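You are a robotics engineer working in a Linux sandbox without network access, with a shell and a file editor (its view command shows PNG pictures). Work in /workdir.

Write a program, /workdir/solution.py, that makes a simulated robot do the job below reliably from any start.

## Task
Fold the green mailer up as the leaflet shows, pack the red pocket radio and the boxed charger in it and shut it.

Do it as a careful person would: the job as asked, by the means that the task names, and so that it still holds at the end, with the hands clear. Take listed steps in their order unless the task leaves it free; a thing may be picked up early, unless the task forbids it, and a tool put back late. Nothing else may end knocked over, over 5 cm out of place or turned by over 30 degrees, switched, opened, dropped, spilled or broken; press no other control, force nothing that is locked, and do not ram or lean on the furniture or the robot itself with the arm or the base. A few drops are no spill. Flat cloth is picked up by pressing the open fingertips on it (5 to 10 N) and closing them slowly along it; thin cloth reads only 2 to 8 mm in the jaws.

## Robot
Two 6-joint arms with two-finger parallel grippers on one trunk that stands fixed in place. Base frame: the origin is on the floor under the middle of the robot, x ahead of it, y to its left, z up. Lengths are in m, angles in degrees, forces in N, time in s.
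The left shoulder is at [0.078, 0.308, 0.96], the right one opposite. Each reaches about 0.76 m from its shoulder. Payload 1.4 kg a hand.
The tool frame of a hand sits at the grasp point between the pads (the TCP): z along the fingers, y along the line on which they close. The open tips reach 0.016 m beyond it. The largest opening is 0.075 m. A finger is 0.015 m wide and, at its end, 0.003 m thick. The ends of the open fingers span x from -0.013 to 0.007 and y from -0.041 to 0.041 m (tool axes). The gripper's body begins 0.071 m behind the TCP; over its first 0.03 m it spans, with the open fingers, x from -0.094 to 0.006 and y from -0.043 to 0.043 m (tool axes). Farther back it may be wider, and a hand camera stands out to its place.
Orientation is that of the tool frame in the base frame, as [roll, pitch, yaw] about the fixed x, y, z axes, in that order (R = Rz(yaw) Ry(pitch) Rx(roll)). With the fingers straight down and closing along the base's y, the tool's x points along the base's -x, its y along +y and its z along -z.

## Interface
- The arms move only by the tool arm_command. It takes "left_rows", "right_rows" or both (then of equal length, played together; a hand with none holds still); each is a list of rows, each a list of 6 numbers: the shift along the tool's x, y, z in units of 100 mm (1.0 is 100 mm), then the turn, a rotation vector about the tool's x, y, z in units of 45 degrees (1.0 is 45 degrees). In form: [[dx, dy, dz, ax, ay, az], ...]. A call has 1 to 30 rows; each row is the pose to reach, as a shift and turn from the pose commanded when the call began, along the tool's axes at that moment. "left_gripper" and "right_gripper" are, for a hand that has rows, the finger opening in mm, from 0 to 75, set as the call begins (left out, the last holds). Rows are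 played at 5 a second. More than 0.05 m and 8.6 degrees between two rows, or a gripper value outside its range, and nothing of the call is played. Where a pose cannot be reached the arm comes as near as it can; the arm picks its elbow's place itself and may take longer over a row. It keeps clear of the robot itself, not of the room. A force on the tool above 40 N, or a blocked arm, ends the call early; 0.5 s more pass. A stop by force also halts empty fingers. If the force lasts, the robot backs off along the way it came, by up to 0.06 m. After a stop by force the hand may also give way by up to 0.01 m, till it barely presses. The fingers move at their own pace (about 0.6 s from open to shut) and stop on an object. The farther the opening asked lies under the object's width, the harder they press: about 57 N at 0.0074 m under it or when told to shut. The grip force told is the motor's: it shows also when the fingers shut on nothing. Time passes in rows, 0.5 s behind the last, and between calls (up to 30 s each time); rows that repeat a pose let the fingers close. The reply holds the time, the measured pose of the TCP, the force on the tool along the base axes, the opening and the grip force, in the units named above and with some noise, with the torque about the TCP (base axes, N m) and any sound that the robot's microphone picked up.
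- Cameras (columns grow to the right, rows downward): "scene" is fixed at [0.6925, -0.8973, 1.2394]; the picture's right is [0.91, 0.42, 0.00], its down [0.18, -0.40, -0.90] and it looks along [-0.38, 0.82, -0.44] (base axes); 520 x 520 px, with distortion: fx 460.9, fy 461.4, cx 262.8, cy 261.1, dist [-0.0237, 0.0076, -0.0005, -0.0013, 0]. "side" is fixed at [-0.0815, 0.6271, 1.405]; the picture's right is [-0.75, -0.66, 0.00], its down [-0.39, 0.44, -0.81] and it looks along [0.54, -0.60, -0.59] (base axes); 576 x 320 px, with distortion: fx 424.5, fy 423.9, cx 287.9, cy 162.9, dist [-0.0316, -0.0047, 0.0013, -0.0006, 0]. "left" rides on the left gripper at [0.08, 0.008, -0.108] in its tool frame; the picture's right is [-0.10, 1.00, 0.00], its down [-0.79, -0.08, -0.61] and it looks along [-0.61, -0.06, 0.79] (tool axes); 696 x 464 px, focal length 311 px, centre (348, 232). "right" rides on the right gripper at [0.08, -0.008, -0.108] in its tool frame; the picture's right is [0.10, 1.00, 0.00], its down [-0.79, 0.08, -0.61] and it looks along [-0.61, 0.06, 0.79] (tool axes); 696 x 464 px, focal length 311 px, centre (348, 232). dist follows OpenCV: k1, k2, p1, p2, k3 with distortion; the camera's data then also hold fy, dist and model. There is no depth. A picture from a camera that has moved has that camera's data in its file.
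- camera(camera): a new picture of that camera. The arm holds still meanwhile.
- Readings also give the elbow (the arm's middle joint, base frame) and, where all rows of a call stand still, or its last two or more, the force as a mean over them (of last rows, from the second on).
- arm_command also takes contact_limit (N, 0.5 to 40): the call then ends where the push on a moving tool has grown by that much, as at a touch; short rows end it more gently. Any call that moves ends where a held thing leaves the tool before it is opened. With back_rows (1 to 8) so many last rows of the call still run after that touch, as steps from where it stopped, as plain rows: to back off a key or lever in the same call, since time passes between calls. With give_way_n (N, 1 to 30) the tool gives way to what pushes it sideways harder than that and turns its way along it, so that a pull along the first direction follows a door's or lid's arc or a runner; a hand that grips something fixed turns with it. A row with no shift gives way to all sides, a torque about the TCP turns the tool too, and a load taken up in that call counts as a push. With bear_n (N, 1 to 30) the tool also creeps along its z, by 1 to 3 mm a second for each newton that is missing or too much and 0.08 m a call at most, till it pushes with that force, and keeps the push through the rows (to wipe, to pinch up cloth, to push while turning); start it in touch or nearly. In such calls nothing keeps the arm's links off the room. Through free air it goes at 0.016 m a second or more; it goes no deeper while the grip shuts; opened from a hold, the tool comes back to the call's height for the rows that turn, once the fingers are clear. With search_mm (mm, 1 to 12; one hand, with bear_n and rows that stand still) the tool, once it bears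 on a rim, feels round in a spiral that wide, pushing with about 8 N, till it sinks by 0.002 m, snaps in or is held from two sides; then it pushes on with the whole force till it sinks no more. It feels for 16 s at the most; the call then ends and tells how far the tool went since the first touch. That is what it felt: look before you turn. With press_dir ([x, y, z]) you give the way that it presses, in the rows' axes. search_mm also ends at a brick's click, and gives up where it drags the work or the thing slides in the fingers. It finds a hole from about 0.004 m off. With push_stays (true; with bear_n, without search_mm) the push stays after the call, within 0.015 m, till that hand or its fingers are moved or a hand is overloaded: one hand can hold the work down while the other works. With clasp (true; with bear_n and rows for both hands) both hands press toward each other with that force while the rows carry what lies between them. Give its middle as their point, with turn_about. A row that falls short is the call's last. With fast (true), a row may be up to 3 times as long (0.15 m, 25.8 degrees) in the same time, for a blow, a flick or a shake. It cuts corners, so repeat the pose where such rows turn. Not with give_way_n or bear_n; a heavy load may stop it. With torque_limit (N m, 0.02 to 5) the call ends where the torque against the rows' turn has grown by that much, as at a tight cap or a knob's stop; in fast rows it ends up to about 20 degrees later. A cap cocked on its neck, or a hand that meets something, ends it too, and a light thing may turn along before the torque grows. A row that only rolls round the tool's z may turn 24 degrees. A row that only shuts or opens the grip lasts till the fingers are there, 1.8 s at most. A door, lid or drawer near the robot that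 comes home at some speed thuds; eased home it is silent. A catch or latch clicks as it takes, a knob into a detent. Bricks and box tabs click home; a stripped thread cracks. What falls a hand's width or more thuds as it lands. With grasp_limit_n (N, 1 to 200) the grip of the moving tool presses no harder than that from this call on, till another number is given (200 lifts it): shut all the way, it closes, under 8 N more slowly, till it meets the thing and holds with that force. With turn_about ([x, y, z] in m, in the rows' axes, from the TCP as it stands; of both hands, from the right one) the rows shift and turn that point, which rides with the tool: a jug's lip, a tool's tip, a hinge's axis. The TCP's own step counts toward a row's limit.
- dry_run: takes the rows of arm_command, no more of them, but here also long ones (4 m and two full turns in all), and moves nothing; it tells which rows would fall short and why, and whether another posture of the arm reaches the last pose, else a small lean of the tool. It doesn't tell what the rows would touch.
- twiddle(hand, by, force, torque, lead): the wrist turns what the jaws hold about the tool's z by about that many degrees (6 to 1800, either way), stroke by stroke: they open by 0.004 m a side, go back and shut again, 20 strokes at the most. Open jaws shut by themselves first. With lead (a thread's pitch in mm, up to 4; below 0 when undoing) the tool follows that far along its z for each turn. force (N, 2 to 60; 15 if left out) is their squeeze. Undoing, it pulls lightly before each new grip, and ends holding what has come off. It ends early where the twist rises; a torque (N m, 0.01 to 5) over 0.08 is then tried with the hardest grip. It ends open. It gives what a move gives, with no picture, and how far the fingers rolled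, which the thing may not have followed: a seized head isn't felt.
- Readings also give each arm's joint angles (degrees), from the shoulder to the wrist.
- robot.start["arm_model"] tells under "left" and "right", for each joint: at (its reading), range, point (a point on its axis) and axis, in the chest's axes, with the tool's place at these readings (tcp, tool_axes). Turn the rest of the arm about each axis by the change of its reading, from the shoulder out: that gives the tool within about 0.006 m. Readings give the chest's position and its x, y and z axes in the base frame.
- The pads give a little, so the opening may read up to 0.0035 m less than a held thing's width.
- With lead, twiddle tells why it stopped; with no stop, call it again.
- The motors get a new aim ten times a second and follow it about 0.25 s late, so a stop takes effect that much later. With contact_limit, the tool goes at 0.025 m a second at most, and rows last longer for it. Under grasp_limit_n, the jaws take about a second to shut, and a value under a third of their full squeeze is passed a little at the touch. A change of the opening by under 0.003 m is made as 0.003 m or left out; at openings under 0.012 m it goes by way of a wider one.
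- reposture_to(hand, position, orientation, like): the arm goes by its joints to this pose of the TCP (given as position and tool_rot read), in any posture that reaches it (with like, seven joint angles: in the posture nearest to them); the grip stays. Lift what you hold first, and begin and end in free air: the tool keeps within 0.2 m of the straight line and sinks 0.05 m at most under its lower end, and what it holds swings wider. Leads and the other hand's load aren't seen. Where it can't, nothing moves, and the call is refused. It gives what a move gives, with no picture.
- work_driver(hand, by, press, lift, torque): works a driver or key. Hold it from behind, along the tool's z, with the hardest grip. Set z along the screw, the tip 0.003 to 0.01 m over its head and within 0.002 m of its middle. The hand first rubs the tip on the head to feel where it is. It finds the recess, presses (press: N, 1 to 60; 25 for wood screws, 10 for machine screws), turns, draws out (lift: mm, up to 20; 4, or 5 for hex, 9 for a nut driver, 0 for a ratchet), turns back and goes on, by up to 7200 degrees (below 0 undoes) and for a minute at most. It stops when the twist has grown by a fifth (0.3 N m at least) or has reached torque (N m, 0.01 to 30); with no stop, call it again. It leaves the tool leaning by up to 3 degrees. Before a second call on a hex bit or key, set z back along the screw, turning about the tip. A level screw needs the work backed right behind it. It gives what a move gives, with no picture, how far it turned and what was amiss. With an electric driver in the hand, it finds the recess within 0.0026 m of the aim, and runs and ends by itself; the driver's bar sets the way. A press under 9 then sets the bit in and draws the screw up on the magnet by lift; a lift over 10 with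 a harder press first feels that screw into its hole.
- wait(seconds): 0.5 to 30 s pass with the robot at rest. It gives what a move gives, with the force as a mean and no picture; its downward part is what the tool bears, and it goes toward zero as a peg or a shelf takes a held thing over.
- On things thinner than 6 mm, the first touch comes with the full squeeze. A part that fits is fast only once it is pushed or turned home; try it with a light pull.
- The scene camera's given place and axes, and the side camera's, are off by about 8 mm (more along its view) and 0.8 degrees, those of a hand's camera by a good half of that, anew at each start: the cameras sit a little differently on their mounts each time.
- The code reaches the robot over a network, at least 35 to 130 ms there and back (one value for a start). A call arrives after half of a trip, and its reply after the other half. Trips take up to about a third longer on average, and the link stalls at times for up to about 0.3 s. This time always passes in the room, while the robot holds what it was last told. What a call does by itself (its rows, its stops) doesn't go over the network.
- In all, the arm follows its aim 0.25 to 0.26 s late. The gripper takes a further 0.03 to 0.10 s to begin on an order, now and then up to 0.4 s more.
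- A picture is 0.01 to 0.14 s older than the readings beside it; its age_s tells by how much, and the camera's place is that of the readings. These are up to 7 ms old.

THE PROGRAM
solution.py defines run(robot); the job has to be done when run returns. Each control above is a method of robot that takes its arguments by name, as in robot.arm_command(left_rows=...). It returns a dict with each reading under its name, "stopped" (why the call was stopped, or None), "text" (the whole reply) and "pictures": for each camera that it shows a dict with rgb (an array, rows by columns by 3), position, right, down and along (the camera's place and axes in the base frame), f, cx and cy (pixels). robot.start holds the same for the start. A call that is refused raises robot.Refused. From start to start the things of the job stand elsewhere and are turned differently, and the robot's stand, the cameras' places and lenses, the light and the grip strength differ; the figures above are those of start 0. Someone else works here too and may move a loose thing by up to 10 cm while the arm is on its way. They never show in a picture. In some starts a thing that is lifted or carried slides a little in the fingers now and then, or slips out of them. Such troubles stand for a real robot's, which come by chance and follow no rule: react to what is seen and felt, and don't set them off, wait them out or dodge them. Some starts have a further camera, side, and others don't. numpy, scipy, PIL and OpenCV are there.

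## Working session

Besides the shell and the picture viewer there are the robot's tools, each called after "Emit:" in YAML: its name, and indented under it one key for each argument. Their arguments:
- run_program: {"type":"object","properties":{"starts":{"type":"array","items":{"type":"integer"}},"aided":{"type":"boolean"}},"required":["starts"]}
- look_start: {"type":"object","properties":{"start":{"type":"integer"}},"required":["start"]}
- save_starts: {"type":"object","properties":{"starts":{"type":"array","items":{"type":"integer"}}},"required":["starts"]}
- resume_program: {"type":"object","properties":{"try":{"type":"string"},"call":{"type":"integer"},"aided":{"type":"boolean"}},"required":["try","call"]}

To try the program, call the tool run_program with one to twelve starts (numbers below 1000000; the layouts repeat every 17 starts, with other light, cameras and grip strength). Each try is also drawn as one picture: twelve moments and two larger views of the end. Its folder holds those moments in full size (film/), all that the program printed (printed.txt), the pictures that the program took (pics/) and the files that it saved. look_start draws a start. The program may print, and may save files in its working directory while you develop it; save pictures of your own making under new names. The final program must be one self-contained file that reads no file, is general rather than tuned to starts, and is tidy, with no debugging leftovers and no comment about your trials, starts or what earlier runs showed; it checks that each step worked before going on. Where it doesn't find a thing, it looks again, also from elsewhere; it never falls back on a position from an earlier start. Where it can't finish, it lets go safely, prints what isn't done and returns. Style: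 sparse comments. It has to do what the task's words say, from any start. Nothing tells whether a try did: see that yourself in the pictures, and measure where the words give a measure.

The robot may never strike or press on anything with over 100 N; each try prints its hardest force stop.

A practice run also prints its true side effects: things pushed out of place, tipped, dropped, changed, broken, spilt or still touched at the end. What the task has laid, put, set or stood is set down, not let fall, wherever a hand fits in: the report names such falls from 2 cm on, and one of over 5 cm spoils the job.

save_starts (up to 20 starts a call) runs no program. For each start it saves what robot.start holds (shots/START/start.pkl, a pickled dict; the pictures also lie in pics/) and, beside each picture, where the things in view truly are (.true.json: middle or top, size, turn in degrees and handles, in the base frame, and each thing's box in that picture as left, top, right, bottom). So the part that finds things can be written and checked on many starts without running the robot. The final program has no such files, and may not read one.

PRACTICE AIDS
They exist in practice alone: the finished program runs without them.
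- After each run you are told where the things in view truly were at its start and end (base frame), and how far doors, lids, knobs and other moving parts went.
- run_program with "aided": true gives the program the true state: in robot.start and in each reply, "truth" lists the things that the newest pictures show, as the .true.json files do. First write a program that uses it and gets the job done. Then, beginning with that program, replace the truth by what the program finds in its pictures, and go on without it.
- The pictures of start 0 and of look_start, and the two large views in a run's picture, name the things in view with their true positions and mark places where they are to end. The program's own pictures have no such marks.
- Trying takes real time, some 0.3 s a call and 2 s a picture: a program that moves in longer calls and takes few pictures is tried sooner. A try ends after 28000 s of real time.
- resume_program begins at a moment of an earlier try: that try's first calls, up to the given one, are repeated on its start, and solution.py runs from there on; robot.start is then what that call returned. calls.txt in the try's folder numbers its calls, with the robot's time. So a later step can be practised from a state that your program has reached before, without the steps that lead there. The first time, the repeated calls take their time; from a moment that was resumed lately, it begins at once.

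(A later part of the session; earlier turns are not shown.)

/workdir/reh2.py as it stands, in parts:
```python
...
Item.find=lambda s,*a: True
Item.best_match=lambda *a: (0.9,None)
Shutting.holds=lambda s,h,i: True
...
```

```bash
cd /workdir && cat src/steps.py && cat src/job.py
```

```text
def sideways(hand, tilt, lean):
    """Tool axes for a side wall: closing across it, tilted in toward the box and leaning away from the lid."""
    return sided(hand, 180, tilt, 270) @ turn((0, 1, 0), -lean)


class Folding(Walls):
    def ear(self, hand, wall):
        s, name = -SIDE[hand], f'{hand} {wall} ear'
        if wall == 'back':
            start = 166 if hand == 'right' else 150
            way, holds = 1, [(start, 50, start + 92), (150, 50, 242), (140, 48, 230), (125, 45, 215)]
        else:
            way, holds = -1, [(176, 52, 267), (169, 52, 261), (165, 52, 258), (163, 51, 256)]

        def step(angle, force):
            *hold, y = [np.interp(angle, (0, 35, 90, 140), column) for column in (*zip(*holds), (60, 64, 70, 64))]
            point, normal = self.spot(name, {name: angle}, s * 127, way * y)
            return sided(hand, *hold), np.maximum(point - 6 * normal, (-np.inf, -np.inf, 8)), force * normal

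        R, behind = step(0, 0)[0], 80 + 25 / np.tan(np.radians(max(45, self.mailer.folds[wall])))
        aside = self.at(R, s * 170, way * 55, 85)
        self.rig.move({hand: [aside, self.at(R, s * 157, way * behind, 35), self.at(R, s * 153, way * behind, 15)]}, {hand: 0})
        self.rig.move({hand: [self.at(R, s * x, way * behind, 9) for x in (150, 126)]}, speed=0.012)
        self.sweep(hand, [step(*a) for a in ((0, 2), (20, 3), (40, 2.5), (65, 2), (90, 2), (115, 2), (140, 2))])
        self.rig.move({hand: self.leaning(hand, *step(160, 1.5))}, speed=0.008, rest=1)
        self.mailer = self.mailer.changed({name: 85})
        self.rig.move({hand: [self.leaning(hand, *step(angle, 0)) for angle in (140, 115, 90, 60)] + [aside]}, speed=0.02)

    def press_up(self, hand, wall):
        """Stand a wall up again that has been leant back."""
        s = -SIDE[hand]
        arc = Arc(s * 82, 51.4, 90) if wall == 'back' else Arc(s * 65, -51.4, -90)
        R = sided(hand, 182, 60, 272) if wall == 'back' else sided(hand, 135, 34, 325)
        aside = pose(p=self.mailer.place[:3, :3] @ mm(s * 90, 0, 20))
        first = self.leaning(hand, *arc.push(R, 42, 42))
        self.rig.move({hand: [aside @ first, first]}, {hand: 0})
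        self.rig.move({hand: [self.leaning(hand, *arc.push(R, a, 38, f)) for a, f in ((70, 1), (92, 4))]}, speed=0.008, rest=2)
        self.rig.move({hand: [first, aside @ first]}, speed=0.02)

    def side(self, hand):
        s, outward = -SIDE[hand], 90 + 90 * SIDE[hand]
        self.pin_base(other(hand))
        if self.spot(f'{hand} inner', {}, s * 214, 0)[0][2] < 14:
            self.lift_edge(hand, Arc(s * 154.5, -22, outward), 59.5, sideways(hand, 7, 5),
                           ((0, 10, 0), (8, 10, 1.3), (16, 10, 1.5), (24, 9, 1.5), (34, 7.5, 1), (48, 6, 0)))
        self.crease_top(hand)
        self.stand_by(other(hand))

    def side_bent(self, hand):
        self.check_place(doubts={f'{hand} outer': 12, f'{hand} top': 20, f'{hand} inner': 5})
        outer, top = (self.mailer.folds[f'{hand} {part}'] for part in ('outer', 'top'))
        if outer > 18 and outer + top > 62:
            return True
        self.retire(*HANDS)
        return False

    def crease_top(self, hand):
        """Clamp the inner wall and the strip beside it, and fold the outer wall's top crease over the fingertips."""
        s = -SIDE[hand]
        arc = Arc(s * 93.2, -30, 90 + 90 * SIDE[hand])
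        R = sideways(hand, 57, 15)
        lower = pad(40, -np.sign(R[2, 1]))
        self.rig.move({hand: [self.at(R, s * 232, -30, z, lower) for z in (40, 4)]}, {hand: 40})
        self.rig.move({hand: [self.at(R, s * x, -30, z, lower) for x, z in ((185, 4), (160, 12))]}, speed=0.012)
        self.sweep(hand, [(R, arc.point(a, 59) - 1.5 * arc.up(a), 2 * arc.up(a)) for a in (22, 30)], lower)
        for opening in (24, 10):
            self.rig.move({hand: self.leaning(hand, R, arc.point(30, 59) - 1.5 * arc.up(30), 2 * arc.up(30), pad(opening, np.sign(lower[1])))},
                          {hand: opening}, speed=0.004)
        self.sweep(hand, [(R, arc.point(31, 59), 1.5 * arc.up(31))] * 2)
        self.clamp(hand, 40)

        def held(outer, wall, force):
            R = sideways(hand, 90 - wall, 15)
            return self.leaning(hand, R, arc.point(outer, 58) + 2.5 * arc.out((outer + wall) / 2 + 45), force * arc.up(outer))

        self.stand_by(other(hand))
        self.rig.move({hand: [held(*p) for p in ((28, 50, -1), (22, 70, -2.5), (13, 96, -3), (5, 121, -3.5))]}, speed=0.008, spin=5, rest=2)
        self.rig.move({hand: [held(8, 100, -1), held(12, 75, 0)]}, speed=0.008, spin=5)
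        self.pin_base(other(hand))
        self.rig.move({hand: [held(*p) for p in ((25, 80, 2.5), (45, 90, 3.5), (62, 102, 4.5))]}, speed=0.008, spin=5, rest=2)
        self.rig.move({hand: [held(50, 97, 1), held(38, 90, 0)]}, speed=0.008, spin=5)
        self.mailer = self.mailer.changed({f'{hand} outer': 30, f'{hand} top': 53})
        self.rig.move({}, {hand: 30}, rest=2)
        self.rig.move({hand: held(38, 90, 0) @ pose(p=mm(0, 0, -80))})

    def hold_walls(self, hand):
        """Draw the front and back walls upright by the two ears on this hand's side, and keep them so."""
        toward = np.clip(86 - yaw_of(self.mailer.place), 172, 183)
        s, edge, R = -SIDE[hand], mm(-28, 0, -8), sided(hand, toward, 46, toward)
        self.rig.move({hand: [self.at(R, s * 125, -12, 120, edge)]}, {hand: 50})
        self.rig.move({hand: [self.at(R, s * 98, -1, 68, edge)]}, {hand: 73})
        point = vec(s * 98, 2, 57)
        point = point + self.sweep(hand, [(R, point + 6 * UP, np.zeros(3))] * 2, edge)
        for opening, force in ((73, 4), (73, 9), (73, 13), (63, 13), (52, 13)):
            self.rig.move({hand: self.leaning(hand, R, point, -force * UP, edge)}, {hand: opening}, speed=0.01, rest=2)
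            twist = rotvec((inv(self.mailer.place) @ self.arms[hand].true())[:3, :3] @ R.T)[0]
            R = turn((1, 0, 0), np.degrees(twist)) @ R

    def roll(self, hand):
        """With one finger behind the outer wall, roll the inner wall over the ears with the other and pinch it home."""
        s, lead, clicks = -SIDE[hand], np.zeros(3), self.rig.clicks

        def jaws(tilt, lean, opening, x, z, push=0.0, down=0.0):
            R = sideways(hand, tilt, lean)
            point, tip = vec(s * (x + max(0, -tilt) * (58 - z) / 57), -12, z), pad(opening, np.sign(s * R[0, 1]))
            return point, tip, self.leaning(hand, R, point + lead, vec(-s * push, 0, -down), tip)

        def go(steps, opening, force, rest=2):
            self.rig.move({hand: [jaws(*step)[2] for step in steps]}, {hand: opening}, speed=0.008, spin=3, rest=rest, grasp_limit_n=force)

        self.rig.move({hand: [jaws(30, 10, 48, 235, 90)[2], jaws(55, 10, 48, 222, 24)[2]]}, {hand: 48})
        for step in ((55, 12, 48, 165, 24, 1), (54, 14, 48, 134, 26, 2), (43, 18, 48, 110, 30, 3, 1), (28, 22, 48, 94.5, 26, 3, 3.5),
                     (19, 24, 40, 94.5, 23, 2, 3.5), (8, 26, 33, 94.5, 19, 1, 3)):
            go([step], step[2], 30)
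            point, tip, _ = jaws(*step)
            lead = np.clip(lead + 0.6 * (point - self.tip_at(hand, tip)), -6, 6)
        for opening in (30, 17, 30, 17):
            go([(-8 if opening > 20 else -2, 26, opening, 94.5, 18, 0, 1.5)], opening, 30)
            closing = [(tilt, 26, width, 94.5, 19) for tilt, width in ((-8, 22), (-5, 18), (-2, 13), (1, 9.5)) if width < opening]
            for force in (15, 22, 32):
                go(closing, 0, force, 5)
                closing = closing[-1:]
                if self.rig.width(hand) < 12:
                    go([(-2, 26, 9.5, 94.5, 12, 0, 4)], 0, force, 5)
                    go([(0, 26, 9, 94.5, 12)], 9, force, 6)
                    break
            tab(self, hand, f'opened {opening} pinched {force}')  #D
            if self.rig.clicks > clicks:
                break
        self.mailer = self.mailer.changed({f'{hand} {part}': 90 for part in ('outer', 'top', 'inner', 'front ear', 'back ear')})
        self.rig.move({hand: self.at(sideways(hand, 0, 26), s * 90, -12, 14)}, {hand: 36}, rest=1, grasp_limit_n=200)
        self.rig.move({hand: [self.at(sideways(hand, 0, lean), s * 90, -14, z) for lean, z in ((26, 20), (16, 82))]}, speed=0.02)

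    def seat(self, hand):
        """Lay the side of the shut fingers on the rolled wall's top and press."""
        s, R = -SIDE[hand], sideways(hand, 68, 10)
        flank = mm(-8, -9 * np.sign(R[2, 1]), -4)
        self.rig.move({hand: [self.at(sideways(hand, 30, 10), s * 110, -14, 100), self.at(R, s * 88, -12, 75, flank)]}, {hand: 0}, grasp_limit_n=200)
        self.rig.move({hand: [self.leaning(hand, R, vec(s * 88, -12, 60), -f * UP, flank) for f in (1, 14)]}, speed=0.012, spin=4, rest=1)
        rub = [self.leaning(hand, R, vec(s * 88, -12, 60), vec(f, 0, -17), flank) for f in (0, 4, -4, 4, -4, 4, -4, 0)]
        self.rig.move({hand: rub}, speed=0.012, spin=4, rest=3)

    def pin_base(self, hand):
        self.pin(hand, sided(other(hand), 52, 27, 280), -SIDE[hand] * 33, -12, 20, above=80)

    def stand_by(self, hand):
        self.unpin(hand, max(0.01, 0.08 - self.tip_at(hand)[2] / 1000))
        self.rig.move({hand: self.at(sided(other(hand), 40, 33, 280), -SIDE[hand] * 70, -20, 90)})

    def retire(self, *hands):
        self.rig.move({hand: BENCH @ with_tip(sided(hand, 130, 20, 310), mm(-SIDE[hand] * 290, -60, 150)) for hand in hands})

    def with_base_pinned(self, hand, step, *walls):
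        self.retire(*HANDS)
        self.pin_base(other(hand))
        for wall in walls:
            step(hand, wall)
        self.stand_by(other(hand))

    def stand_at(self, least, doubt):
        self.check_place(doubts={'front': 8, 'back': 8} | dict.fromkeys(least, doubt), view=self.flank_view)
        return all(self.mailer.folds[name] >= angle for name, angle in least.items())

    def fold_ears(self):
        for hand, wall in product(HANDS, ('back', 'front')):
            name = f'{hand} {wall} ear'
            self.repeat(lambda: self.with_base_pinned(hand, self.ear, wall), lambda: self.stand_at({name: 55}, 45), f'the {name} does not stay folded in')
            self.mailer = self.mailer.changed({name: 85})
            if gap(self.home, BENCH)[1] > 1:
                self.work_at(BENCH)
        self.repeat(lambda: self.with_base_pinned('right', self.press_up, 'front', 'back'), lambda: self.stand_at({'front': 68, 'back': 68}, 10),
                    'the front and back walls lean too far out')

    def lock(self, hand):
        if hand == 'left':
            self.hold_walls('right')
            self.roll('left')
            self.unpin('right', 0.05)
            self.rig.move({'right': self.at(slanted(174, 40, 174), 130, -30, 120)})
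            self.seat('left')
        else:
            self.seat('left')
            self.roll('right')
            self.seat('right')
            self.stand_by('right')
        self.stand_by('left')

    def locked(self, hand, clicks):
        """A tab that has clicked home holds its wall up."""
        parts = [f'{hand} {part}' for part in ('outer', 'top', 'inner')]
        self.check_place(doubts=dict.fromkeys(parts, 3 if self.rig.clicks > clicks else 20) | {'front': 5, 'back': 5})
        return self.rig.clicks > clicks and self.mailer.folds[parts[0]] > 80

    def lock_side(self, hand):
        self.retire(*HANDS)
        self.repeat(lambda: self.side(hand), lambda: self.side_bent(hand), f'the {hand} side wall does not bend')
        stage(self, f'{hand}_bent')  #D
        clicks = self.rig.clicks
        self.repeat(lambda: self.lock(hand), lambda: self.locked(hand, clicks), f'the {hand} side wall does not lock')


def bearing_from(hand, point):
    return np.degrees(np.arctan2(point[1] - 0.3 * SIDE[hand], point[0] - 0.06))


def with_tip(R, point, tip=TIP):
    return pose(R, point - R @ tip)


def raised(T, height):
    return pose(p=height * UP) @ T


def hovering(hand, point, z):
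    toward = bearing_from(hand, point)
    return with_tip(slanted(toward, 24, toward + 180), vec(*point[:2], z))


def pad(opening, side):
    """End of one finger's pad, in tool axes."""
    return mm(1, side * opening / 2, 16)


class Job:
    def __init__(self, robot):
        self.rig = Rig(robot)
        self.arms = self.rig.arms
        self.mailer = self.table = self.held = None
        self.stand = Stand(3, 3, 0)
        self.items, self.contents = job_items(), []

    def room(self, hand, poses):
        """The least clearance at these poses: from the joints' ends, the robot's beam, the stand and upright card."""
        card = self.mailer.rim()
        card, least = card[card[:, 2] > TABLE + 0.025], 1.0
        for T in poses:
            least = min(least, 0.005 * self.arms[hand].slack(T))
            if least < 0:
                break
            pts = apply(T, HULL_POINTS)
            x, _, z = np.vstack([pts, apply(self.arms[hand].reading_for(T), HULL_POINTS)]).T
            beam = np.maximum(x - 0.14, np.abs(z - 0.885) - 0.045)
            inside = (apply(inv(T), card) @ HULL_PLANES[:, :3].T + HULL_PLANES[:, 3]).max(1)
            least = min(least, beam.min(), self.stand.clearance(pts).min(), inside.min(initial=1))
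        return least

    def way(self, hand, A, B):
        """Poses on the straight line from A to B that turn as the joints would."""
        arm = self.arms[hand]
        q0, q1 = (inverse(hand, arm.reading_for(arm.leant_in(T))) for T in (A, B))
        return [pose(arm.true(forward(hand, q0 + s * (q1 - q0))[0])[:3, :3], A[:3, 3] + s * (B[:3, 3] - A[:3, 3]))
                for s in np.linspace(0, 1, 7)[1:-1]] + [B]

    def route(self, hand, T, detours=None, enough=0.01):
        """The straight way to a pose, or else the detour with most room."""
        here = self.arms[hand].aim()
        best = self.way(hand, here, T)
        score = lambda poses: min(enough, self.room(hand, poses[:-1]))
        for vias in detours or [[pose(p=(0.06, 0, 0.02)) @ best[2]], [raised(best[2], 0.08)], [PARKED[hand]],
                                *([hovering(hand, P[:3, 3], z) for P in (here, T)] for z in (0.92, 0.99))]:
            if score(best) < enough and min(map(self.arms[hand].slack, vias)) > 2:
                best = max(best, [P for A, B in zip([here, *vias], [*vias, T]) for P in self.way(hand, A, B)], key=score)
        if score(best) < 0.3 * enough: log(self, f'TIGHT route {hand} {score(best):.3f}')  #D
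        return best

    def travel(self, goals, opening=None):
        grips = None if opening is None else dict.fromkeys(goals, opening)
        self.rig.move({hand: self.route(hand, T) for hand, T in goals.items()}, grips, speed=0.04, spin=7.5, rest=2)
        astray = [hand for hand in goals if self.arms[hand].lag() > 1.4]
        if astray: log(self, f'ASTRAY {astray} {[self.arms[h].lag() for h in astray]}')  #D
        self.rig.mend(astray, astray)

    def at(self, R, x, y, z, tip=TIP):
        """Tool pose from axes and a fingertip's place (mm) in the mailer's frame."""
        return self.mailer.place @ with_tip(R, mm(x, y, z), tip)

    def leaning(self, hand, R, point, force, tip=TIP):
        return self.arms[hand].pushing(self.at(R, *point, tip), self.mailer.place[:3, :3] @ force, tip)

    def tip_at(self, hand, tip=TIP):
        return 1000 * apply(inv(self.mailer.place) @ self.arms[hand].true(), tip)

    def pin(self, hand, R, x, y, force=12.0, opening=0, above=90):
        """Hold the card down on the table."""
        self.rig.move({hand: self.at(R, x, y, above)}, {hand: opening})
        self.rig.move({hand: [self.at(R, x, y, 10), self.at(R, x, y, 3), self.at(R, x, y, 0),
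                              self.leaning(hand, R, (x, y, CARD), -force * UP)]}, speed=0.02, spin=4, rest=1)

    def unpin(self, hand, height=0.08):
        T = self.arms[hand].true()
        self.rig.move({hand: [T, raised(T, 0.008), raised(T, height)]}, speed=0.02, spin=4)

    def drag(self, tracks, force=6.0):
        """Press each hand's shut fingertips on something and draw it along a track of poses."""
        down, along, ends = {}, {}, {}
        for hand, poses in tracks.items():
            arm, track = self.arms[hand], np.array([apply(T, TIP) for T in poses])
            ways = [d / (np.linalg.norm(d) + 0.0005) for d in np.gradient(track, axis=0)]
            down[hand] = [raised(poses[0], h) for h in (0.01, 0.002, -0.001)] + [arm.pushing(poses[0], -force * UP)]
            along[hand] = [arm.pushing(T, force * (0.55 * way - UP)) for T, way in zip(poses, ways)]
            ends[hand] = track[-1] + 0.005 * ways[-1]
        self.travel({hand: raised(poses[0], 0.08) for hand, poses in tracks.items()}, 0)
        self.rig.move(down, speed=0.02, spin=4, rest=1)
        self.rig.move(along, speed=0.02, spin=4, rest=1)
        short = {hand: np.clip((end - apply(self.arms[hand].true(), TIP)) * (1, 1, 0), -0.025, 0.025) for hand, end in ends.items()}
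        self.rig.move({hand: pose(p=short[hand]) @ along[hand][-1] for hand in tracks}, speed=0.01, rest=1)
        ends = {hand: self.arms[hand].true() for hand in tracks}
        self.rig.move({hand: [T, raised(T, 0.008), raised(T, 0.09)] for hand, T in ends.items()}, speed=0.02, spin=4)

    def withdraw(self):
        """Let go of the card and back both hands out along their fingers."""
        self.rig.move({}, {hand: min(75, self.rig.width(hand) + 20) for hand in HANDS}, rest=3, grasp_limit_n=200)
        for hand, arm in self.arms.items():
            T = arm.true()
            back = raised(T @ pose(p=mm(0, 0, -35)), 0.003)
            way = [T, back, raised(back, max(0.0, TABLE + 0.13 - back[2, 3]))]
            self.rig.move({hand: [W for W in way if arm.slack(W) > 0] or [T]}, speed=0.015, spin=4)

    def lift_edge(self, hand, arc, reach, R, stages):
        """Swing a flat flap up by the grip of a finger pad on its edge; a stage is an angle, a push inward and one upward."""
        tip, inward = pad(46, np.sign(R[:, 1] @ arc.out(0))), -arc.out(0)
        start, level = arc.point(0, reach + 10) * (1, 1, 0), inward * inward
        for _ in range(4):
            self.rig.move({hand: self.at(R, *(start + 40 * UP), tip)}, {hand: 46})
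            self.rig.move({hand: [self.at(R, *(start + 5 * UP), tip), self.leaning(hand, R, start, -3 * UP, tip)]}, speed=0.015, rest=1)
            line = start * (1 - level) + self.tip_at(hand, tip)[2] * UP
            for push in (2.0, 3.2, 4.4, 7.2, 10):
                here = line + level * self.tip_at(hand, tip)
                if (arc.origin - here) @ inward < reach - 10:
                    break
                self.rig.move({hand: self.leaning(hand, R, here + inward, push * inward - 2 * UP, tip)}, speed=0.005, rest=1)
                log(self, f'push {push} floor {line[2]:.1f} {self.tip_at(hand, tip)} other {self.tip_at(hand, tip * (1, -1, 1))[2]:.1f}')  #D
            here = self.tip_at(hand, tip)
            radius = (arc.origin - here) @ inward
            way = [(here + radius * (inward + arc.out(angle)), push * inward + lift * UP) for angle, push, lift in stages]
            if abs(radius - reach) < 7:
                self.rig.move({hand: [self.leaning(hand, R, *step, tip) for step in way]}, speed=0.004, rest=1)
            slip = (self.tip_at(hand, tip) - way[-1][0]) @ inward
            log(self, f'lift r{radius:.0f} slip{slip:.0f}')  #D
            T = self.arms[hand].true()
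            self.rig.move({hand: [T, pose(p=self.mailer.place[:3, :3] @ (0.005 * UP - 0.03 * inward)) @ T]})
            if abs(radius - reach) < 7 and slip < 12:
                return
        raise Mishap('a flap could not be lifted')

    def sweep(self, hand, steps, tip=TIP):
        """Lead a fingertip through steps of axes, place and force, making up for its lag."""
        lead = np.zeros(3)
        for R, point, force in steps:
            self.rig.move({hand: self.leaning(hand, R, point + lead, force, tip)}, speed=0.008, rest=1)
            lead = np.clip(lead + 0.8 * (point - self.tip_at(hand, tip)), -20, 20)
        return lead

    def spot(self, panel, folds, x, y):
        """A point of a folded panel (mm) and the normal of its inner face, in the mailer's frame."""
        T = self.mailer.changed(folds, np.eye(4)).frames()[panel]
        return 1000 * apply(T, mm(x, y, 0)), T[:3, 2]

    def observe(self, doubts=None, hands=HANDS):
        """Update the mailer's place and creases from the hands' cameras; tells whether they fit the pictures."""
        if 'DRY' in globals(): return True  #D
        doubts = {name: 3 for name, angle in self.mailer.folds.items() if angle} | (doubts or {})
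        views = [self.rig.look(hand) for hand in hands]
        contents = [apply(self.mailer.place, vec((-62, -24, z), (56, -24, z), (56, 42, z), (-62, 42, z)) / 1000) for z in self.contents]
        sighting = Sighting(views, self.mailer, self.stand.sides(0.03) + contents)
        mailer = refine(sighting.search(self.mailer, doubts), views, doubts)
        fits = sighting.mismatch(mailer) < 0.15
        seen(self, mailer, doubts, sighting, views)  #D
        if fits:
            self.mailer = mailer
        return fits

    def box_view(self, hand, farther, middle=(0, -20, 30)):
        """A pose from which the camera sees the mailer, clear of the robot's chest."""
        target = apply(self.mailer.place, mm(*middle)) + (0, SIDE[hand] * (0.08 + farther), 0)
        ways = [bearing_from(hand, target) - SIDE[hand] * swing for swing in (0, 25, 50)]
        poses = [viewing(target - back * heading(toward), slanted(toward, 12, toward + 180), distance + farther)
                 for back in (0, 0.05, 0.1, 0.18) for toward in ways for distance in (0.3, 0.36, 0.42)]
        return max(poses, key=lambda T: min(0.015, self.room(hand, [T]), apply(T, CAMERA)[0] - 0.1))

    def blank_view(self, hand, farther):
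        return self.box_view(hand, farther, (0, 35, 0))

    def flank_view(self, hand, farther):
        R = self.mailer.place[:3, :3] @ sided(hand, 180, 12, 0)
        return viewing(apply(self.mailer.place, mm(-SIDE[hand] * 105, -8, 25)), R, 0.3 + farther)

    def lid_view(self, hand, farther):
        target = apply(self.mailer.place, mm(0, 25, 85))
        toward = bearing_from(hand, target) - 10 * SIDE[hand]
        return viewing(target, slanted(toward, 32, toward + 180), 0.37 + farther) @ about(CAMERA, (0, 1, 0), -9)

    def overlook(self, doubts=None, view=None):
        """Look at the mailer from both sides."""
        for farther in (0, 0.06, 0.03):
            self.attempt(lambda: self.travel({hand: (view or self.box_view)(hand, farther) for hand in HANDS}, 75))
            if self.observe(doubts):
                return
            doubts = dict.fromkeys(list(PANELS)[1:], 15)
        raise Trouble('the mailer is not seen in the shape that it should have')

    def clamp(self, hand, force):
        self.rig.move({}, {hand: 0}, rest=5, grasp_limit_n=force)
        if not 1.1 < self.rig.width(hand) < 7:
            raise Mishap('the fingers missed the card')

    def attempt(self, step):
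        try:
            step()
        except Mishap as mishap:
            log(self, f'MISHAP {str(mishap)[:70]}')  #D
            self.withdraw()

    def repeat(self, step, check, what, tries=3):
        """Do a step till a check finds it done."""
        for _ in range(tries):
            self.attempt(step)
            if check():
                return
            log(self, 'AGAIN ' + what)  #D
        raise Trouble(what)


def sided(hand, toward, tilt, camera):
    """Tool axes given for the right hand, mirrored for the left."""
    return slanted(toward, tilt, camera) if hand == 'right' else slanted(180 - toward, tilt, 180 - camera)


def other(hand):
    return 'left' if hand == 'right' else 'right'


class Arc:
    """The swing of a flap about its crease, in the mailer's frame (mm)."""

    def __init__(self, x, y, outward):
        self.origin, self.outward, self.inward = vec(x, y, CARD / 2), outward, outward + 180

    def out(self, angle):
        return np.cos(np.radians(angle)) * heading(self.outward) + np.sin(np.radians(angle)) * UP

    def up(self, angle):
        return self.out(angle + 90)

    def point(self, angle, reach):
        return self.origin + reach * self.out(angle)

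    def push(self, R, angle, reach, force=0.0):
        """The step that puts the shut fingertips on the flap's outer face."""
        return R, self.point(angle, reach) - (CARD / 2 + 3) * self.up(angle) * min(1, angle / 30), force * self.up(angle)
```

```bash
cd /workdir && sed -i 's/^Item.best_match=lambda \*a: (0.9,None)/Item.best_match=lambda *a: (0.9,None)\nJob.clamp=lambda s,h,f: s.rig.move({}, {h: 2})/' reh2.py && (time timeout 560 python3 reh2.py all 23) 2>&1 | tail -40
```

```text
START 23 A [390. -35.] W -0.04 stand [646.93 138.04]
  pick charger ('left', 0) [511. 251.] 159
  parked [(array([ 703., -307.]), -6), (array([499.92, 369.99]), -171)] 2
  drag {'l': [557.0, -72.0, 401.0, 12.0], 'r': [432.0, -279.0, 448.0, -224.0]} 53
  drag {'l': [496.0, 84.0, 382.0, 122.0], 'r': [363.0, -154.0, 444.0, -142.0]} 95
  drag {'l': [508.0, 20.0, 440.0, 50.0], 'r': [380.0, -195.0, 490.0, -195.0]} 138
  placed 5 31
  the front and back walls 31
  #55 pin<back_wall {'ltable': 7}
  the ears 93
  the left side wall 173
  the right side wall 249
  packing 319
  drag {'r': [667.0, -313.0, 588.0, -327.0]} -90
  pick radio ('right', 20) [ 624.2  -320.78] -6
  pick radio ('right', 0) [ 499.89 -320.  ] -3
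  pick charger ('left', 0) [499.92 369.99] -171
  the wings and the tuck 371
  shutting the lid 416

real	0m39.580s
user	0m37.518s
sys	0m0.405s
```

Emit:
run_program:
  starts: [35,37,38,39,40,41,43,44,45,46,49,50]
  aided: true

```text
start 35: the program ran to its end; ended at 1104 s after 609 calls; force stops 0; side effects: none; picture: runs/081_start35/film.png
truly, at the start (base frame, m): green mailer middle [0.384, 0.005, 0.741], turned -78.0 degrees; red pocket radio middle [0.618, -0.226, 0.749], turned -123.0 degrees; green mailer inside top [0.388, 0.006, 0.743], turned -78.0 degrees; boxed charger middle [0.407, 0.428, 0.748], turned 91.0 degrees; green mailer left inner wall middle [0.346, 0.187, 0.741], turned to -0.0 degrees (shut 90.0, open 0.0); green mailer left wall top middle [0.352, 0.157, 0.741], turned to -0.0 degrees (shut 90.0, open 0.0); green mailer left outer wall middle [0.359, 0.125, 0.741], turned to -0.0 degrees (shut 90.0, open 0.0); green mailer left back ear middle [0.438, 0.131, 0.741], turned to 0.0 degrees (shut 90.0, open 0.0); green mailer left front ear middle [0.284, 0.099, 0.741], turned to -0.0 degrees (shut 90.0, open 0.0); green mailer left lid wing middle [0.519, 0.139, 0.741], turned to 0.0 degrees (shut 90.0, open 0.0); green mailer front wall middle [0.306, -0.011, 0.741], turned to 0.0 degrees (shut 90.0, open 0.0); green mailer back wall middle [0.463, 0.022, 0.741], turned to -0.0 degrees (shut 90.0, open 0.0); green mailer lid middle [0.54, 0.038, 0.741], turned to -0.0 degrees (shut 90.0, open 0.0); green mailer tuck flap middle [0.614, 0.053, 0.741], turned to -0.0 degrees (shut 90.0, open 0.0); green mailer right outer wall middle [0.409, -0.115, 0.741], turned to -0.0 degrees (shut 90.0, open 0.0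); green mailer right back ear middle [0.485, -0.089, 0.741], turned to 0.0 degrees (shut 90.0, open 0.0)
truly, at the end (base frame, m): green mailer middle [0.37, -0.036, 0.741], turned -94.0 degrees; green mailer inside top [0.374, -0.037, 0.743], turned -94.0 degrees; boxed charger middle [0.376, -0.049, 0.769], turned -96.0 degrees; green mailer right wall top middle [0.365, -0.126, 0.799], turned to 94.7 degrees (shut 90.0, open 0.0); green mailer right front ear middle [0.336, -0.124, 0.769], turned to 89.4 degrees (shut 90.0, open 0.0); green mailer right outer wall middle [0.365, -0.13, 0.771], turned to 89.5 degrees (shut 90.0, open 0.0); green mailer right inner wall middle [0.365, -0.123, 0.771], turned to 84.5 degrees (shut 90.0, open 0.0); green mailer right lid wing middle [0.367, -0.118, 0.777], turned to 90.0 degrees (shut 90.0, open 0.0); green mailer left wall top middle [0.376, 0.054, 0.799], turned to 94.7 degrees (shut 90.0, open 0.0); green mailer left front ear middle [0.347, 0.055, 0.769], turned to 89.5 degrees (shut 90.0, open 0.0); green mailer left outer wall middle [0.376, 0.057, 0.771], turned to 89.5 degrees (shut 90.0, open 0.0); green mailer left inner wall middle [0.376, 0.05, 0.771], turned to 84.6 degrees (shut 90.0, open 0.0); green mailer lid middle [0.372, -0.036, 0.798], turned to 91.3 degrees (shut 90.0, open 0.0); green mailer tuck flap middle [0.322, -0.033, 0.772], turned to 88.3 degrees (shut 90.0, open 0.0); green mailer front wall middle [0.319, -0.033, 0.77], turned to 90.4 degrees (shut 90.0, open 0.0); green mailer left lid wing middle [0.377, 0.044, 0.777], turned to 93.9 degrees (shut 90.0, open 0.0)
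truly, parts that move: green mailer left inner wall turns from 90 (shut) to 0 (open) degrees: -0 at the start, -1.8 to 110.6 on the way, 84.6 at the end; green mailer left wall top turns from 90 (shut) to 0 (open) degrees: -0 at the start, -0 to 95.1 on the way, 94.7 at the end; green mailer left outer wall turns from 90 (shut) to 0 (open) degrees: -0 at the start, -0 to 90.4 on the way, 89.5 at the end; green mailer left back ear turns from 90 (shut) to 0 (open) degrees: 0 at the start, -23.2 to 155.6 on the way, 89.4 at the end; green mailer left front ear turns from 90 (shut) to 0 (open) degrees: -0 at the start, -27.2 to 169 on the way, 89.5 at the end; green mailer left lid wing turns from 90 (shut) to 0 (open) degrees: 0 at the start, -0.2 to 172 on the way, 93.9 at the end; green mailer front wall turns from 90 (shut) to 0 (open) degrees: 0 at the start, 0 to 146.5 on the way, 90.4 at the end; green mailer back wall turns from 90 (shut) to 0 (open) degrees: -0 at the start, -0 to 147.6 on the way, 90 at the end
DONE 609 1871

start 37: the program ran to its end; ended at 1095 s after 593 calls; force stops 0; side effects: none; picture: runs/081_start37/film.png
truly, at the start (base frame, m): green mailer middle [0.428, 0.019, 0.741], turned -82.0 degrees; red pocket radio middle [0.429, -0.363, 0.749], turned 87.0 degrees; green mailer inside top [0.432, 0.02, 0.743], turned -82.0 degrees; boxed charger middle [0.352, 0.433, 0.748], turned -139.0 degrees; green mailer right front ear middle [0.365, -0.103, 0.741], turned to -0.0 degrees (shut 90.0, open 0.0); green mailer front wall middle [0.348, 0.008, 0.741], turned to 0.0 degrees (shut 90.0, open 0.0); green mailer right outer wall middle [0.445, -0.102, 0.741], turned to -0.0 degrees (shut 90.0, open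 0.0); green mailer right wall top middle [0.449, -0.134, 0.741], turned to -0.0 degrees (shut 90.0, open 0.0); green mailer right inner wall middle [0.454, -0.165, 0.741], turned to -0.0 degrees (shut 90.0, open 0.0); green mailer right back ear middle [0.522, -0.081, 0.741], turned to 0.0 degrees (shut 90.0, open 0.0); green mailer left front ear middle [0.333, 0.12, 0.741], turned to -0.0 degrees (shut 90.0, open 0.0); green mailer back wall middle [0.507, 0.031, 0.741], turned to -0.0 degrees (shut 90.0, open 0.0); green mailer left outer wall middle [0.41, 0.141, 0.741], turned to -0.0 degrees (shut 90.0, open 0.0); green mailer right lid wing middle [0.6, -0.06, 0.741], turned to 0.0 degrees (shut 90.0, open 0.0); green mailer left wall top middle [0.406, 0.173, 0.741], turned to -0.0 degrees (shut 90.0, open 0.0); green mailer left back ear middle [0.49, 0.142, 0.741], turned to 0.0 degrees (shut 90.0, open 0.0)
truly, at the end (base frame, m): green mailer middle [0.383, -0.039, 0.741], turned -93.0 degrees; red pocket radio middle [0.391, -0.028, 0.752], turned -92.0 degrees; green mailer inside top [0.387, -0.039, 0.743], turned -93.0 degrees; boxed charger middle [0.391, -0.052, 0.769], turned 86.0 degrees; green mailer right wall top middle [0.378, -0.129, 0.799], turned to 94.8 degrees (shut 90.0, open 0.0); leaflet middle [0.622, 0.389, 0.873], turned -86.0 degrees; green mailer right front ear middle [0.349, -0.128, 0.769], turned to 89.4 degrees (shut 90.0, open 0.0); green mailer right outer wall middle [0.378, -0.133, 0.771], turned to 89.5 degrees (shut 90.0, open 0.0); green mailer right inner wall middle [0.378, -0.126, 0.771], turned to 84.5 degrees (shut 90.0, open 0.0); green mailer right lid wing middle [0.38, -0.12, 0.777], turned to 92.2 degrees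 (shut 90.0, open 0.0); green mailer right back ear middle [0.407, -0.131, 0.769], turned to 89.4 degrees (shut 90.0, open 0.0); green mailer left wall top middle [0.387, 0.051, 0.799], turned to 94.8 degrees (shut 90.0, open 0.0); green mailer left front ear middle [0.358, 0.052, 0.769], turned to 89.4 degrees (shut 90.0, open 0.0); green mailer left outer wall middle [0.387, 0.054, 0.771], turned to 89.5 degrees (shut 90.0, open 0.0); green mailer left inner wall middle [0.387, 0.047, 0.771], turned to 84.5 degrees (shut 90.0, open 0.0); green mailer left lid wing middle [0.388, 0.042, 0.777], turned to 90.6 degrees (shut 90.0, open 0.0)
truly, parts that move: green mailer right front ear turns from 90 (shut) to 0 (open) degrees: -0 at the start, -22.6 to 171.9 on the way, 89.4 at the end; green mailer front wall turns from 90 (shut) to 0 (open) degrees: 0 at the start, 0 to 144.8 on the way, 89.8 at the end; green mailer right outer wall turns from 90 (shut) to 0 (open) degrees: -0 at the start, -0 to 90.4 on the way, 89.5 at the end; green mailer right wall top turns from 90 (shut) to 0 (open) degrees: -0 at the start, -0 to 99.5 on the way, 94.8 at the end; green mailer right inner wall turns from 90 (shut) to 0 (open) degrees: -0 at the start, -1.3 to 108.9 on the way, 84.5 at the end; green mailer right back ear turns from 90 (shut) to 0 (open) degrees: 0 at the start, -25.2 to 156.2 on the way, 89.4 at the end; green mailer left front ear turns from 90 (shut) to 0 (open) degrees: -0 at the start, -22.6 to 172 on the way, 89.4 at the end; green mailer back wall turns from 90 (shut) to 0 (open) degrees: -0 at the start, -0 to 148.3 on the way, 90.6 at the end
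DONE 593 1809

start 38: the program ran to its end; ended at 1062 s after 586 calls; force stops 0; side effects: none; picture: runs/081_start38/film.png
truly, at the start (base frame, m): green mailer middle [0.424, 0.078, 0.741], turned -96.0 degrees; red pocket radio middle [0.549, -0.263, 0.749], turned 76.0 degrees; green mailer inside top [0.428, 0.078, 0.743], turned -96.0 degrees; boxed charger middle [0.523, 0.371, 0.748], turned 39.0 degrees; green mailer right inner wall middle [0.406, -0.107, 0.741], turned to -0.0 degrees (shut 90.0, open 0.0); green mailer right front ear middle [0.334, -0.026, 0.741], turned to -0.0 degrees (shut 90.0, open 0.0); green mailer right wall top middle [0.409, -0.076, 0.741], turned to -0.0 degrees (shut 90.0, open 0.0); green mailer right outer wall middle [0.412, -0.044, 0.741], turned to -0.0 degrees (shut 90.0, open 0.0); green mailer left front ear middle [0.357, 0.198, 0.741], turned to -0.0 degrees (shut 90.0, open 0.0); green mailer left wall top middle [0.439, 0.232, 0.741], turned to -0.0 degrees (shut 90.0, open 0.0); green mailer left inner wall middle [0.443, 0.264, 0.741], turned to -0.0 degrees (shut 90.0, open 0.0); green mailer left outer wall middle [0.436, 0.2, 0.741], turned to -0.0 degrees (shut 90.0, open 0.0); green mailer right back ear middle [0.492, -0.041, 0.741], turned to 0.0 degrees (shut 90.0, open 0.0); green mailer front wall middle [0.344, 0.086, 0.741], turned to 0.0 degrees (shut 90.0, open 0.0); green mailer left back ear middle [0.514, 0.182, 0.741], turned to 0.0 degrees (shut 90.0, open 0.0); green mailer back wall middle [0.504, 0.07, 0.741], turned to -0.0 degrees (shut 90.0, open 0.0)
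truly, at the end (base frame, m): green mailer middle [0.374, -0.029, 0.741], turned -89.0 degrees; red pocket radio middle [0.382, -0.023, 0.752], turned -90.0 degrees; green mailer inside top [0.378, -0.029, 0.743], turned -89.0 degrees; boxed charger middle [0.384, -0.042, 0.769], turned -90.0 degrees; green mailer right wall top middle [0.375, -0.119, 0.799], turned to 94.8 degrees (shut 90.0, open 0.0); green mailer right front ear middle [0.346, -0.12, 0.769], turned to 89.4 degrees (shut 90.0, open 0.0); green mailer right outer wall middle [0.375, -0.123, 0.771], turned to 89.5 degrees (shut 90.0, open 0.0); green mailer right inner wall middle [0.375, -0.116, 0.771], turned to 84.5 degrees (shut 90.0, open 0.0); green mailer right lid wing middle [0.376, -0.11, 0.776], turned to 91.9 degrees (shut 90.0, open 0.0); green mailer right back ear middle [0.404, -0.119, 0.769], turned to 89.5 degrees (shut 90.0, open 0.0); green mailer left wall top middle [0.372, 0.061, 0.799], turned to 94.8 degrees (shut 90.0, open 0.0); green mailer left front ear middle [0.343, 0.061, 0.769], turned to 89.4 degrees (shut 90.0, open 0.0); green mailer left outer wall middle [0.372, 0.064, 0.771], turned to 89.5 degrees (shut 90.0, open 0.0); green mailer left inner wall middle [0.373, 0.057, 0.771], turned to 84.5 degrees (shut 90.0, open 0.0); green mailer left lid wing middle [0.374, 0.051, 0.776], turned to 94.2 degrees (shut 90.0, open 0.0); green mailer left back ear middle [0.401, 0.061, 0.769], turned to 89.5 degrees (shut 90.0, open 0.0)
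truly, parts that move: green mailer right inner wall turns from 90 (shut) to 0 (open) degrees: -0 at the start, -1.4 to 108.3 on the way, 84.5 at the end; green mailer right front ear turns from 90 (shut) to 0 (open) degrees: -0 at the start, -26.3 to 170 on the way, 89.4 at the end; green mailer right wall top turns from 90 (shut) to 0 (open) degrees: -0 at the start, -0 to 109.9 on the way, 94.8 at the end; green mailer right outer wall turns from 90 (shut) to 0 (open) degrees: -0 at the start, -0 to 90.2 on the way, 89.5 at the end; green mailer left front ear turns from 90 (shut) to 0 (open) degrees: -0 at the start, -26.3 to 167.7 on the way, 89.4 at the end; green mailer left wall top turns from 90 (shut) to 0 (open) degrees: -0 at the start, -0 to 95.4 on the way, 94.8 at the end; green mailer left inner wall turns from 90 (shut) to 0 (open) degrees: -0 at the start, -1.1 to 108.8 on the way, 84.5 at the end; green mailer left outer wall turns from 90 (shut) to 0 (open) degrees: -0 at the start, -0 to 90.4 on the way, 89.5 at the end
DONE 586 1787

start 39: the program ran to its end; ended at 1167 s after 612 calls; force stops 0; side effects: none; picture: runs/081_start39/film.png
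truly, at the start (base frame, m): green mailer middle [0.385, -0.174, 0.741], turned -128.0 degrees; red pocket radio middle [0.474, -0.438, 0.749], turned 69.0 degrees; green mailer inside top [0.388, -0.177, 0.743], turned -128.0 degrees; boxed charger middle [0.427, 0.116, 0.748], turned 74.0 degrees; green mailer left front ear middle [0.392, -0.037, 0.741], turned to -0.0 degrees (shut 90.0, open 0.0); green mailer front wall middle [0.322, -0.125, 0.741], turned to 0.0 degrees (shut 90.0, open 0.0); green mailer left outer wall middle [0.461, -0.078, 0.741], turned to -0.0 degrees (shut 90.0, open 0.0); green mailer left wall top middle [0.481, -0.052, 0.741], turned to -0.0 degrees (shut 90.0, open 0.0); green mailer right front ear middle [0.254, -0.214, 0.741], turned to -0.0 degrees (shut 90.0, open 0.0); green mailer left inner wall middle [0.5, -0.028, 0.741], turned to -0.0 degrees (shut 90.0, open 0.0); green mailer right outer wall middle [0.31, -0.271, 0.741], turned to -0.0 degrees (shut 90.0, open 0.0); green mailer left back ear middle [0.517, -0.135, 0.741], turned to 0.0 degrees (shut 90.0, open 0.0); green mailer back wall middle [0.449, -0.224, 0.741], turned to -0.0 degrees (shut 90.0, open 0.0); green mailer right inner wall middle [0.27, -0.321, 0.741], turned to 0.0 degrees (shut 90.0, open 0.0); green mailer right wall top middle [0.29, -0.296, 0.741], turned to -0.0 degrees (shut 90.0, open 0.0); green mailer right back ear middle [0.378, -0.311, 0.741], turned to 0.0 degrees (shut 90.0, open 0.0)
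truly, at the end (base frame, m): green mailer middle [0.39, -0.034, 0.741], turned -93.0 degrees; red pocket radio middle [0.398, -0.027, 0.752], turned -92.0 degrees; green mailer inside top [0.394, -0.035, 0.743], turned -93.0 degrees; boxed charger middle [0.396, -0.046, 0.769], turned 86.0 degrees; green mailer right wall top middle [0.386, -0.124, 0.799], turned to 94.7 degrees (shut 90.0, open 0.0); green mailer right front ear middle [0.357, -0.123, 0.769], turned to 89.5 degrees (shut 90.0, open 0.0); green mailer right outer wall middle [0.386, -0.128, 0.771], turned to 89.5 degrees (shut 90.0, open 0.0); green mailer right inner wall middle [0.386, -0.121, 0.771], turned to 84.6 degrees (shut 90.0, open 0.0); green mailer right lid wing middle [0.388, -0.115, 0.78], turned to 93.9 degrees (shut 90.0, open 0.0); green mailer right back ear middle [0.415, -0.126, 0.769], turned to 89.4 degrees (shut 90.0, open 0.0); green mailer left wall top middle [0.395, 0.056, 0.799], turned to 94.4 degrees (shut 90.0, open 0.0); green mailer left front ear middle [0.367, 0.057, 0.769], turned to 89.5 degrees (shut 90.0, open 0.0); green mailer left outer wall middle [0.395, 0.059, 0.771], turned to 89.5 degrees (shut 90.0, open 0.0); green mailer lid middle [0.393, -0.034, 0.801], turned to 89.3 degrees (shut 90.0, open 0.0); green mailer tuck flap middle [0.343, -0.032, 0.776], turned to 90.3 degrees (shut 90.0, open 0.0); green mailer front wall middle [0.339, -0.032, 0.77], turned to 90.9 degrees (shut 90.0, open 0.0)
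truly, parts that move: green mailer left front ear turns from 90 (shut) to 0 (open) degrees: -0 at the start, -24.3 to 170.1 on the way, 89.5 at the end; green mailer front wall turns from 90 (shut) to 0 (open) degrees: 0 at the start, 0 to 145.4 on the way, 90.9 at the end; green mailer left outer wall turns from 90 (shut) to 0 (open) degrees: -0 at the start, -0 to 90.4 on the way, 89.5 at the end; green mailer left wall top turns from 90 (shut) to 0 (open) degrees: -0 at the start, -0 to 95 on the way, 94.4 at the end; green mailer right front ear turns from 90 (shut) to 0 (open) degrees: -0 at the start, -24.3 to 170.4 on the way, 89.5 at the end; green mailer left inner wall turns from 90 (shut) to 0 (open) degrees: -0 at the start, -0.9 to 108.6 on the way, 84.8 at the end; green mailer right outer wall turns from 90 (shut) to 0 (open) degrees: -0 at the start, -0 to 90.4 on the way, 89.5 at the end; green mailer left back ear turns from 90 (shut) to 0 (open) degrees: 0 at the start, -23.9 to 155.5 on the way, 89.4 at the end
DONE 612 1954

start 40: the program ran to its end; ended at 966 s after 509 calls; force stops 0; side effects: none; picture: runs/081_start40/film.png
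truly, at the start (base frame, m): green mailer middle [0.548, -0.133, 0.741], turned 53.0 degrees; red pocket radio middle [0.703, -0.307, 0.749], turned -6.0 degrees; green mailer inside top [0.545, -0.13, 0.743], turned 53.0 degrees; boxed charger middle [0.511, 0.251, 0.748], turned 159.0 degrees; green mailer tuck flap middle [0.361, 0.01, 0.741], turned to -0.0 degrees (shut 90.0, open 0.0); green mailer lid middle [0.421, -0.036, 0.741], turned to -0.0 degrees (shut 90.0, open 0.0); green mailer right lid wing middle [0.484, 0.046, 0.741], turned to 0.0 degrees (shut 90.0, open 0.0); green mailer left back ear middle [0.417, -0.174, 0.741], turned to 0.0 degrees (shut 90.0, open 0.0); green mailer left lid wing middle [0.358, -0.118, 0.741], turned to 0.0 degrees (shut 90.0, open 0.0); green mailer left inner wall middle [0.435, -0.281, 0.741], turned to -0.0 degrees (shut 90.0, open 0.0); green mailer left wall top middle [0.454, -0.256, 0.741], turned to -0.0 degrees (shut 90.0, open 0.0); green mailer left outer wall middle [0.474, -0.23, 0.741], turned to -0.0 degrees (shut 90.0, open 0.0); green mailer back wall middle [0.484, -0.084, 0.741], turned to -0.0 degrees (shut 90.0, open 0.0); green mailer right back ear middle [0.553, 0.004, 0.741], turned to 0.0 degrees (shut 90.0, open 0.0); green mailer left front ear middle [0.543, -0.27, 0.741], turned to -0.0 degrees (shut 90.0, open 0.0); green mailer right outer wall middle [0.622, -0.036, 0.741], turned to -0.0 degrees (shut 90.0, open 0.0)
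truly, at the end (base frame, m): green mailer middle [0.383, -0.04, 0.741], turned -91.0 degrees; red pocket radio middle [0.703, -0.307, 0.749], turned -6.0 degrees; green mailer inside top [0.387, -0.04, 0.743], turned -91.0 degrees; boxed charger middle [0.506, 0.367, 0.748], turned -172.0 degrees; green mailer right front ear middle [0.348, -0.131, 0.772], turned to 86.0 degrees (shut 90.0, open 0.0); green mailer left front ear middle [0.352, 0.051, 0.772], turned to 87.6 degrees (shut 90.0, open 0.0); green mailer left inner wall middle [0.387, 0.134, 0.781], turned to 23.2 degrees (shut 90.0, open 0.0); green mailer left wall top middle [0.386, 0.112, 0.758], turned to 8.7 degrees (shut 90.0, open 0.0); green mailer left outer wall middle [0.386, 0.081, 0.749], turned to 15.5 degrees (shut 90.0, open 0.0); green mailer front wall middle [0.327, -0.039, 0.77], turned to 81.5 degrees (shut 90.0, open 0.0); green mailer left back ear middle [0.425, 0.053, 0.775], turned to 80.0 degrees (shut 90.0, open 0.0); green mailer right outer wall middle [0.38, -0.163, 0.742], turned to 0.1 degrees (shut 90.0, open 0.0); green mailer right back ear middle [0.421, -0.137, 0.775], turned to 74.0 degrees (shut 90.0, open 0.0); green mailer right wall top middle [0.38, -0.195, 0.742], turned to -0.0 degrees (shut 90.0, open 0.0); green mailer left lid wing middle [0.475, 0.061, 0.843], turned to -1.3 degrees (shut 90.0, open 0.0); green mailer right lid wing middle [0.47, -0.145, 0.843], turned to -1.2 degrees (shut 90.0, open 0.0)
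truly, parts that move: green mailer tuck flap turns from 90 (shut) to 0 (open) degrees: -0 at the start, -1 to 0.5 on the way, -0.8 at the end; green mailer lid turns from 90 (shut) to 0 (open) degrees: -0 at the start, -6.5 to 6.3 on the way, -1.2 at the end; green mailer right lid wing turns from 90 (shut) to 0 (open) degrees: 0 at the start, -3 to 0.2 on the way, -1.2 at the end; green mailer left back ear turns from 90 (shut) to 0 (open) degrees: 0 at the start, -23.4 to 157.2 on the way, 80 at the end; green mailer left lid wing turns from 90 (shut) to 0 (open) degrees: 0 at the start, -1.7 to 3.3 on the way, -1.3 at the end; green mailer left inner wall turns from 90 (shut) to 0 (open) degrees: -0 at the start, -1.4 to 120.9 on the way, 23.2 at the end; green mailer left wall top turns from 90 (shut) to 0 (open) degrees: -0 at the start, -11.2 to 110.7 on the way, 8.7 at the end; green mailer left outer wall turns from 90 (shut) to 0 (open) degrees: -0 at the start, -0 to 91.2 on the way, 15.5 at the end
#137 AGAIN the creases of the front and back walls do not bend
#383 AGAIN the left side wall does not lock
#444 AGAIN the left side wall does not lock
#509 AGAIN the left side wall does not lock
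#509 TROUBLE in the left side wall: the left side wall does not lock

start 41: the program ran to its end; ended at 1187 s after 636 calls; force stops 0; side effects: none; picture: runs/081_start41/film.png
truly, at the start (base frame, m): green mailer middle [0.309, -0.064, 0.741], turned 143.0 degrees; red pocket radio middle [0.282, -0.352, 0.749], turned -169.0 degrees; green mailer inside top [0.307, -0.067, 0.743], turned 143.0 degrees; boxed charger middle [0.287, 0.228, 0.748], turned 105.0 degrees; green mailer left back ear middle [0.352, -0.194, 0.741], turned to 0.0 degrees (shut 90.0, open 0.0); green mailer left lid wing middle [0.296, -0.253, 0.741], turned to 0.0 degrees (shut 90.0, open 0.0); green mailer left outer wall middle [0.408, -0.137, 0.741], turned to -0.0 degrees (shut 90.0, open 0.0); green mailer back wall middle [0.261, -0.128, 0.741], turned to -0.0 degrees (shut 90.0, open 0.0); green mailer left wall top middle [0.434, -0.156, 0.741], turned to -0.0 degrees (shut 90.0, open 0.0); green mailer lid middle [0.214, -0.192, 0.741], turned to -0.0 degrees (shut 90.0, open 0.0); green mailer left inner wall middle [0.459, -0.175, 0.741], turned to -0.0 degrees (shut 90.0, open 0.0); green mailer right front ear middle [0.267, 0.067, 0.741], turned to -0.0 degrees (shut 90.0, open 0.0); green mailer tuck flap middle [0.169, -0.252, 0.741], turned to -0.0 degrees (shut 90.0, open 0.0); green mailer right outer wall middle [0.211, 0.01, 0.741], turned to -0.0 degrees (shut 90.0, open 0.0); green mailer right wall top middle [0.185, 0.029, 0.741], turned to -0.0 degrees (shut 90.0, open 0.0); green mailer left front ear middle [0.447, -0.068, 0.741], turned to -0.0 degrees (shut 90.0, open 0.0)
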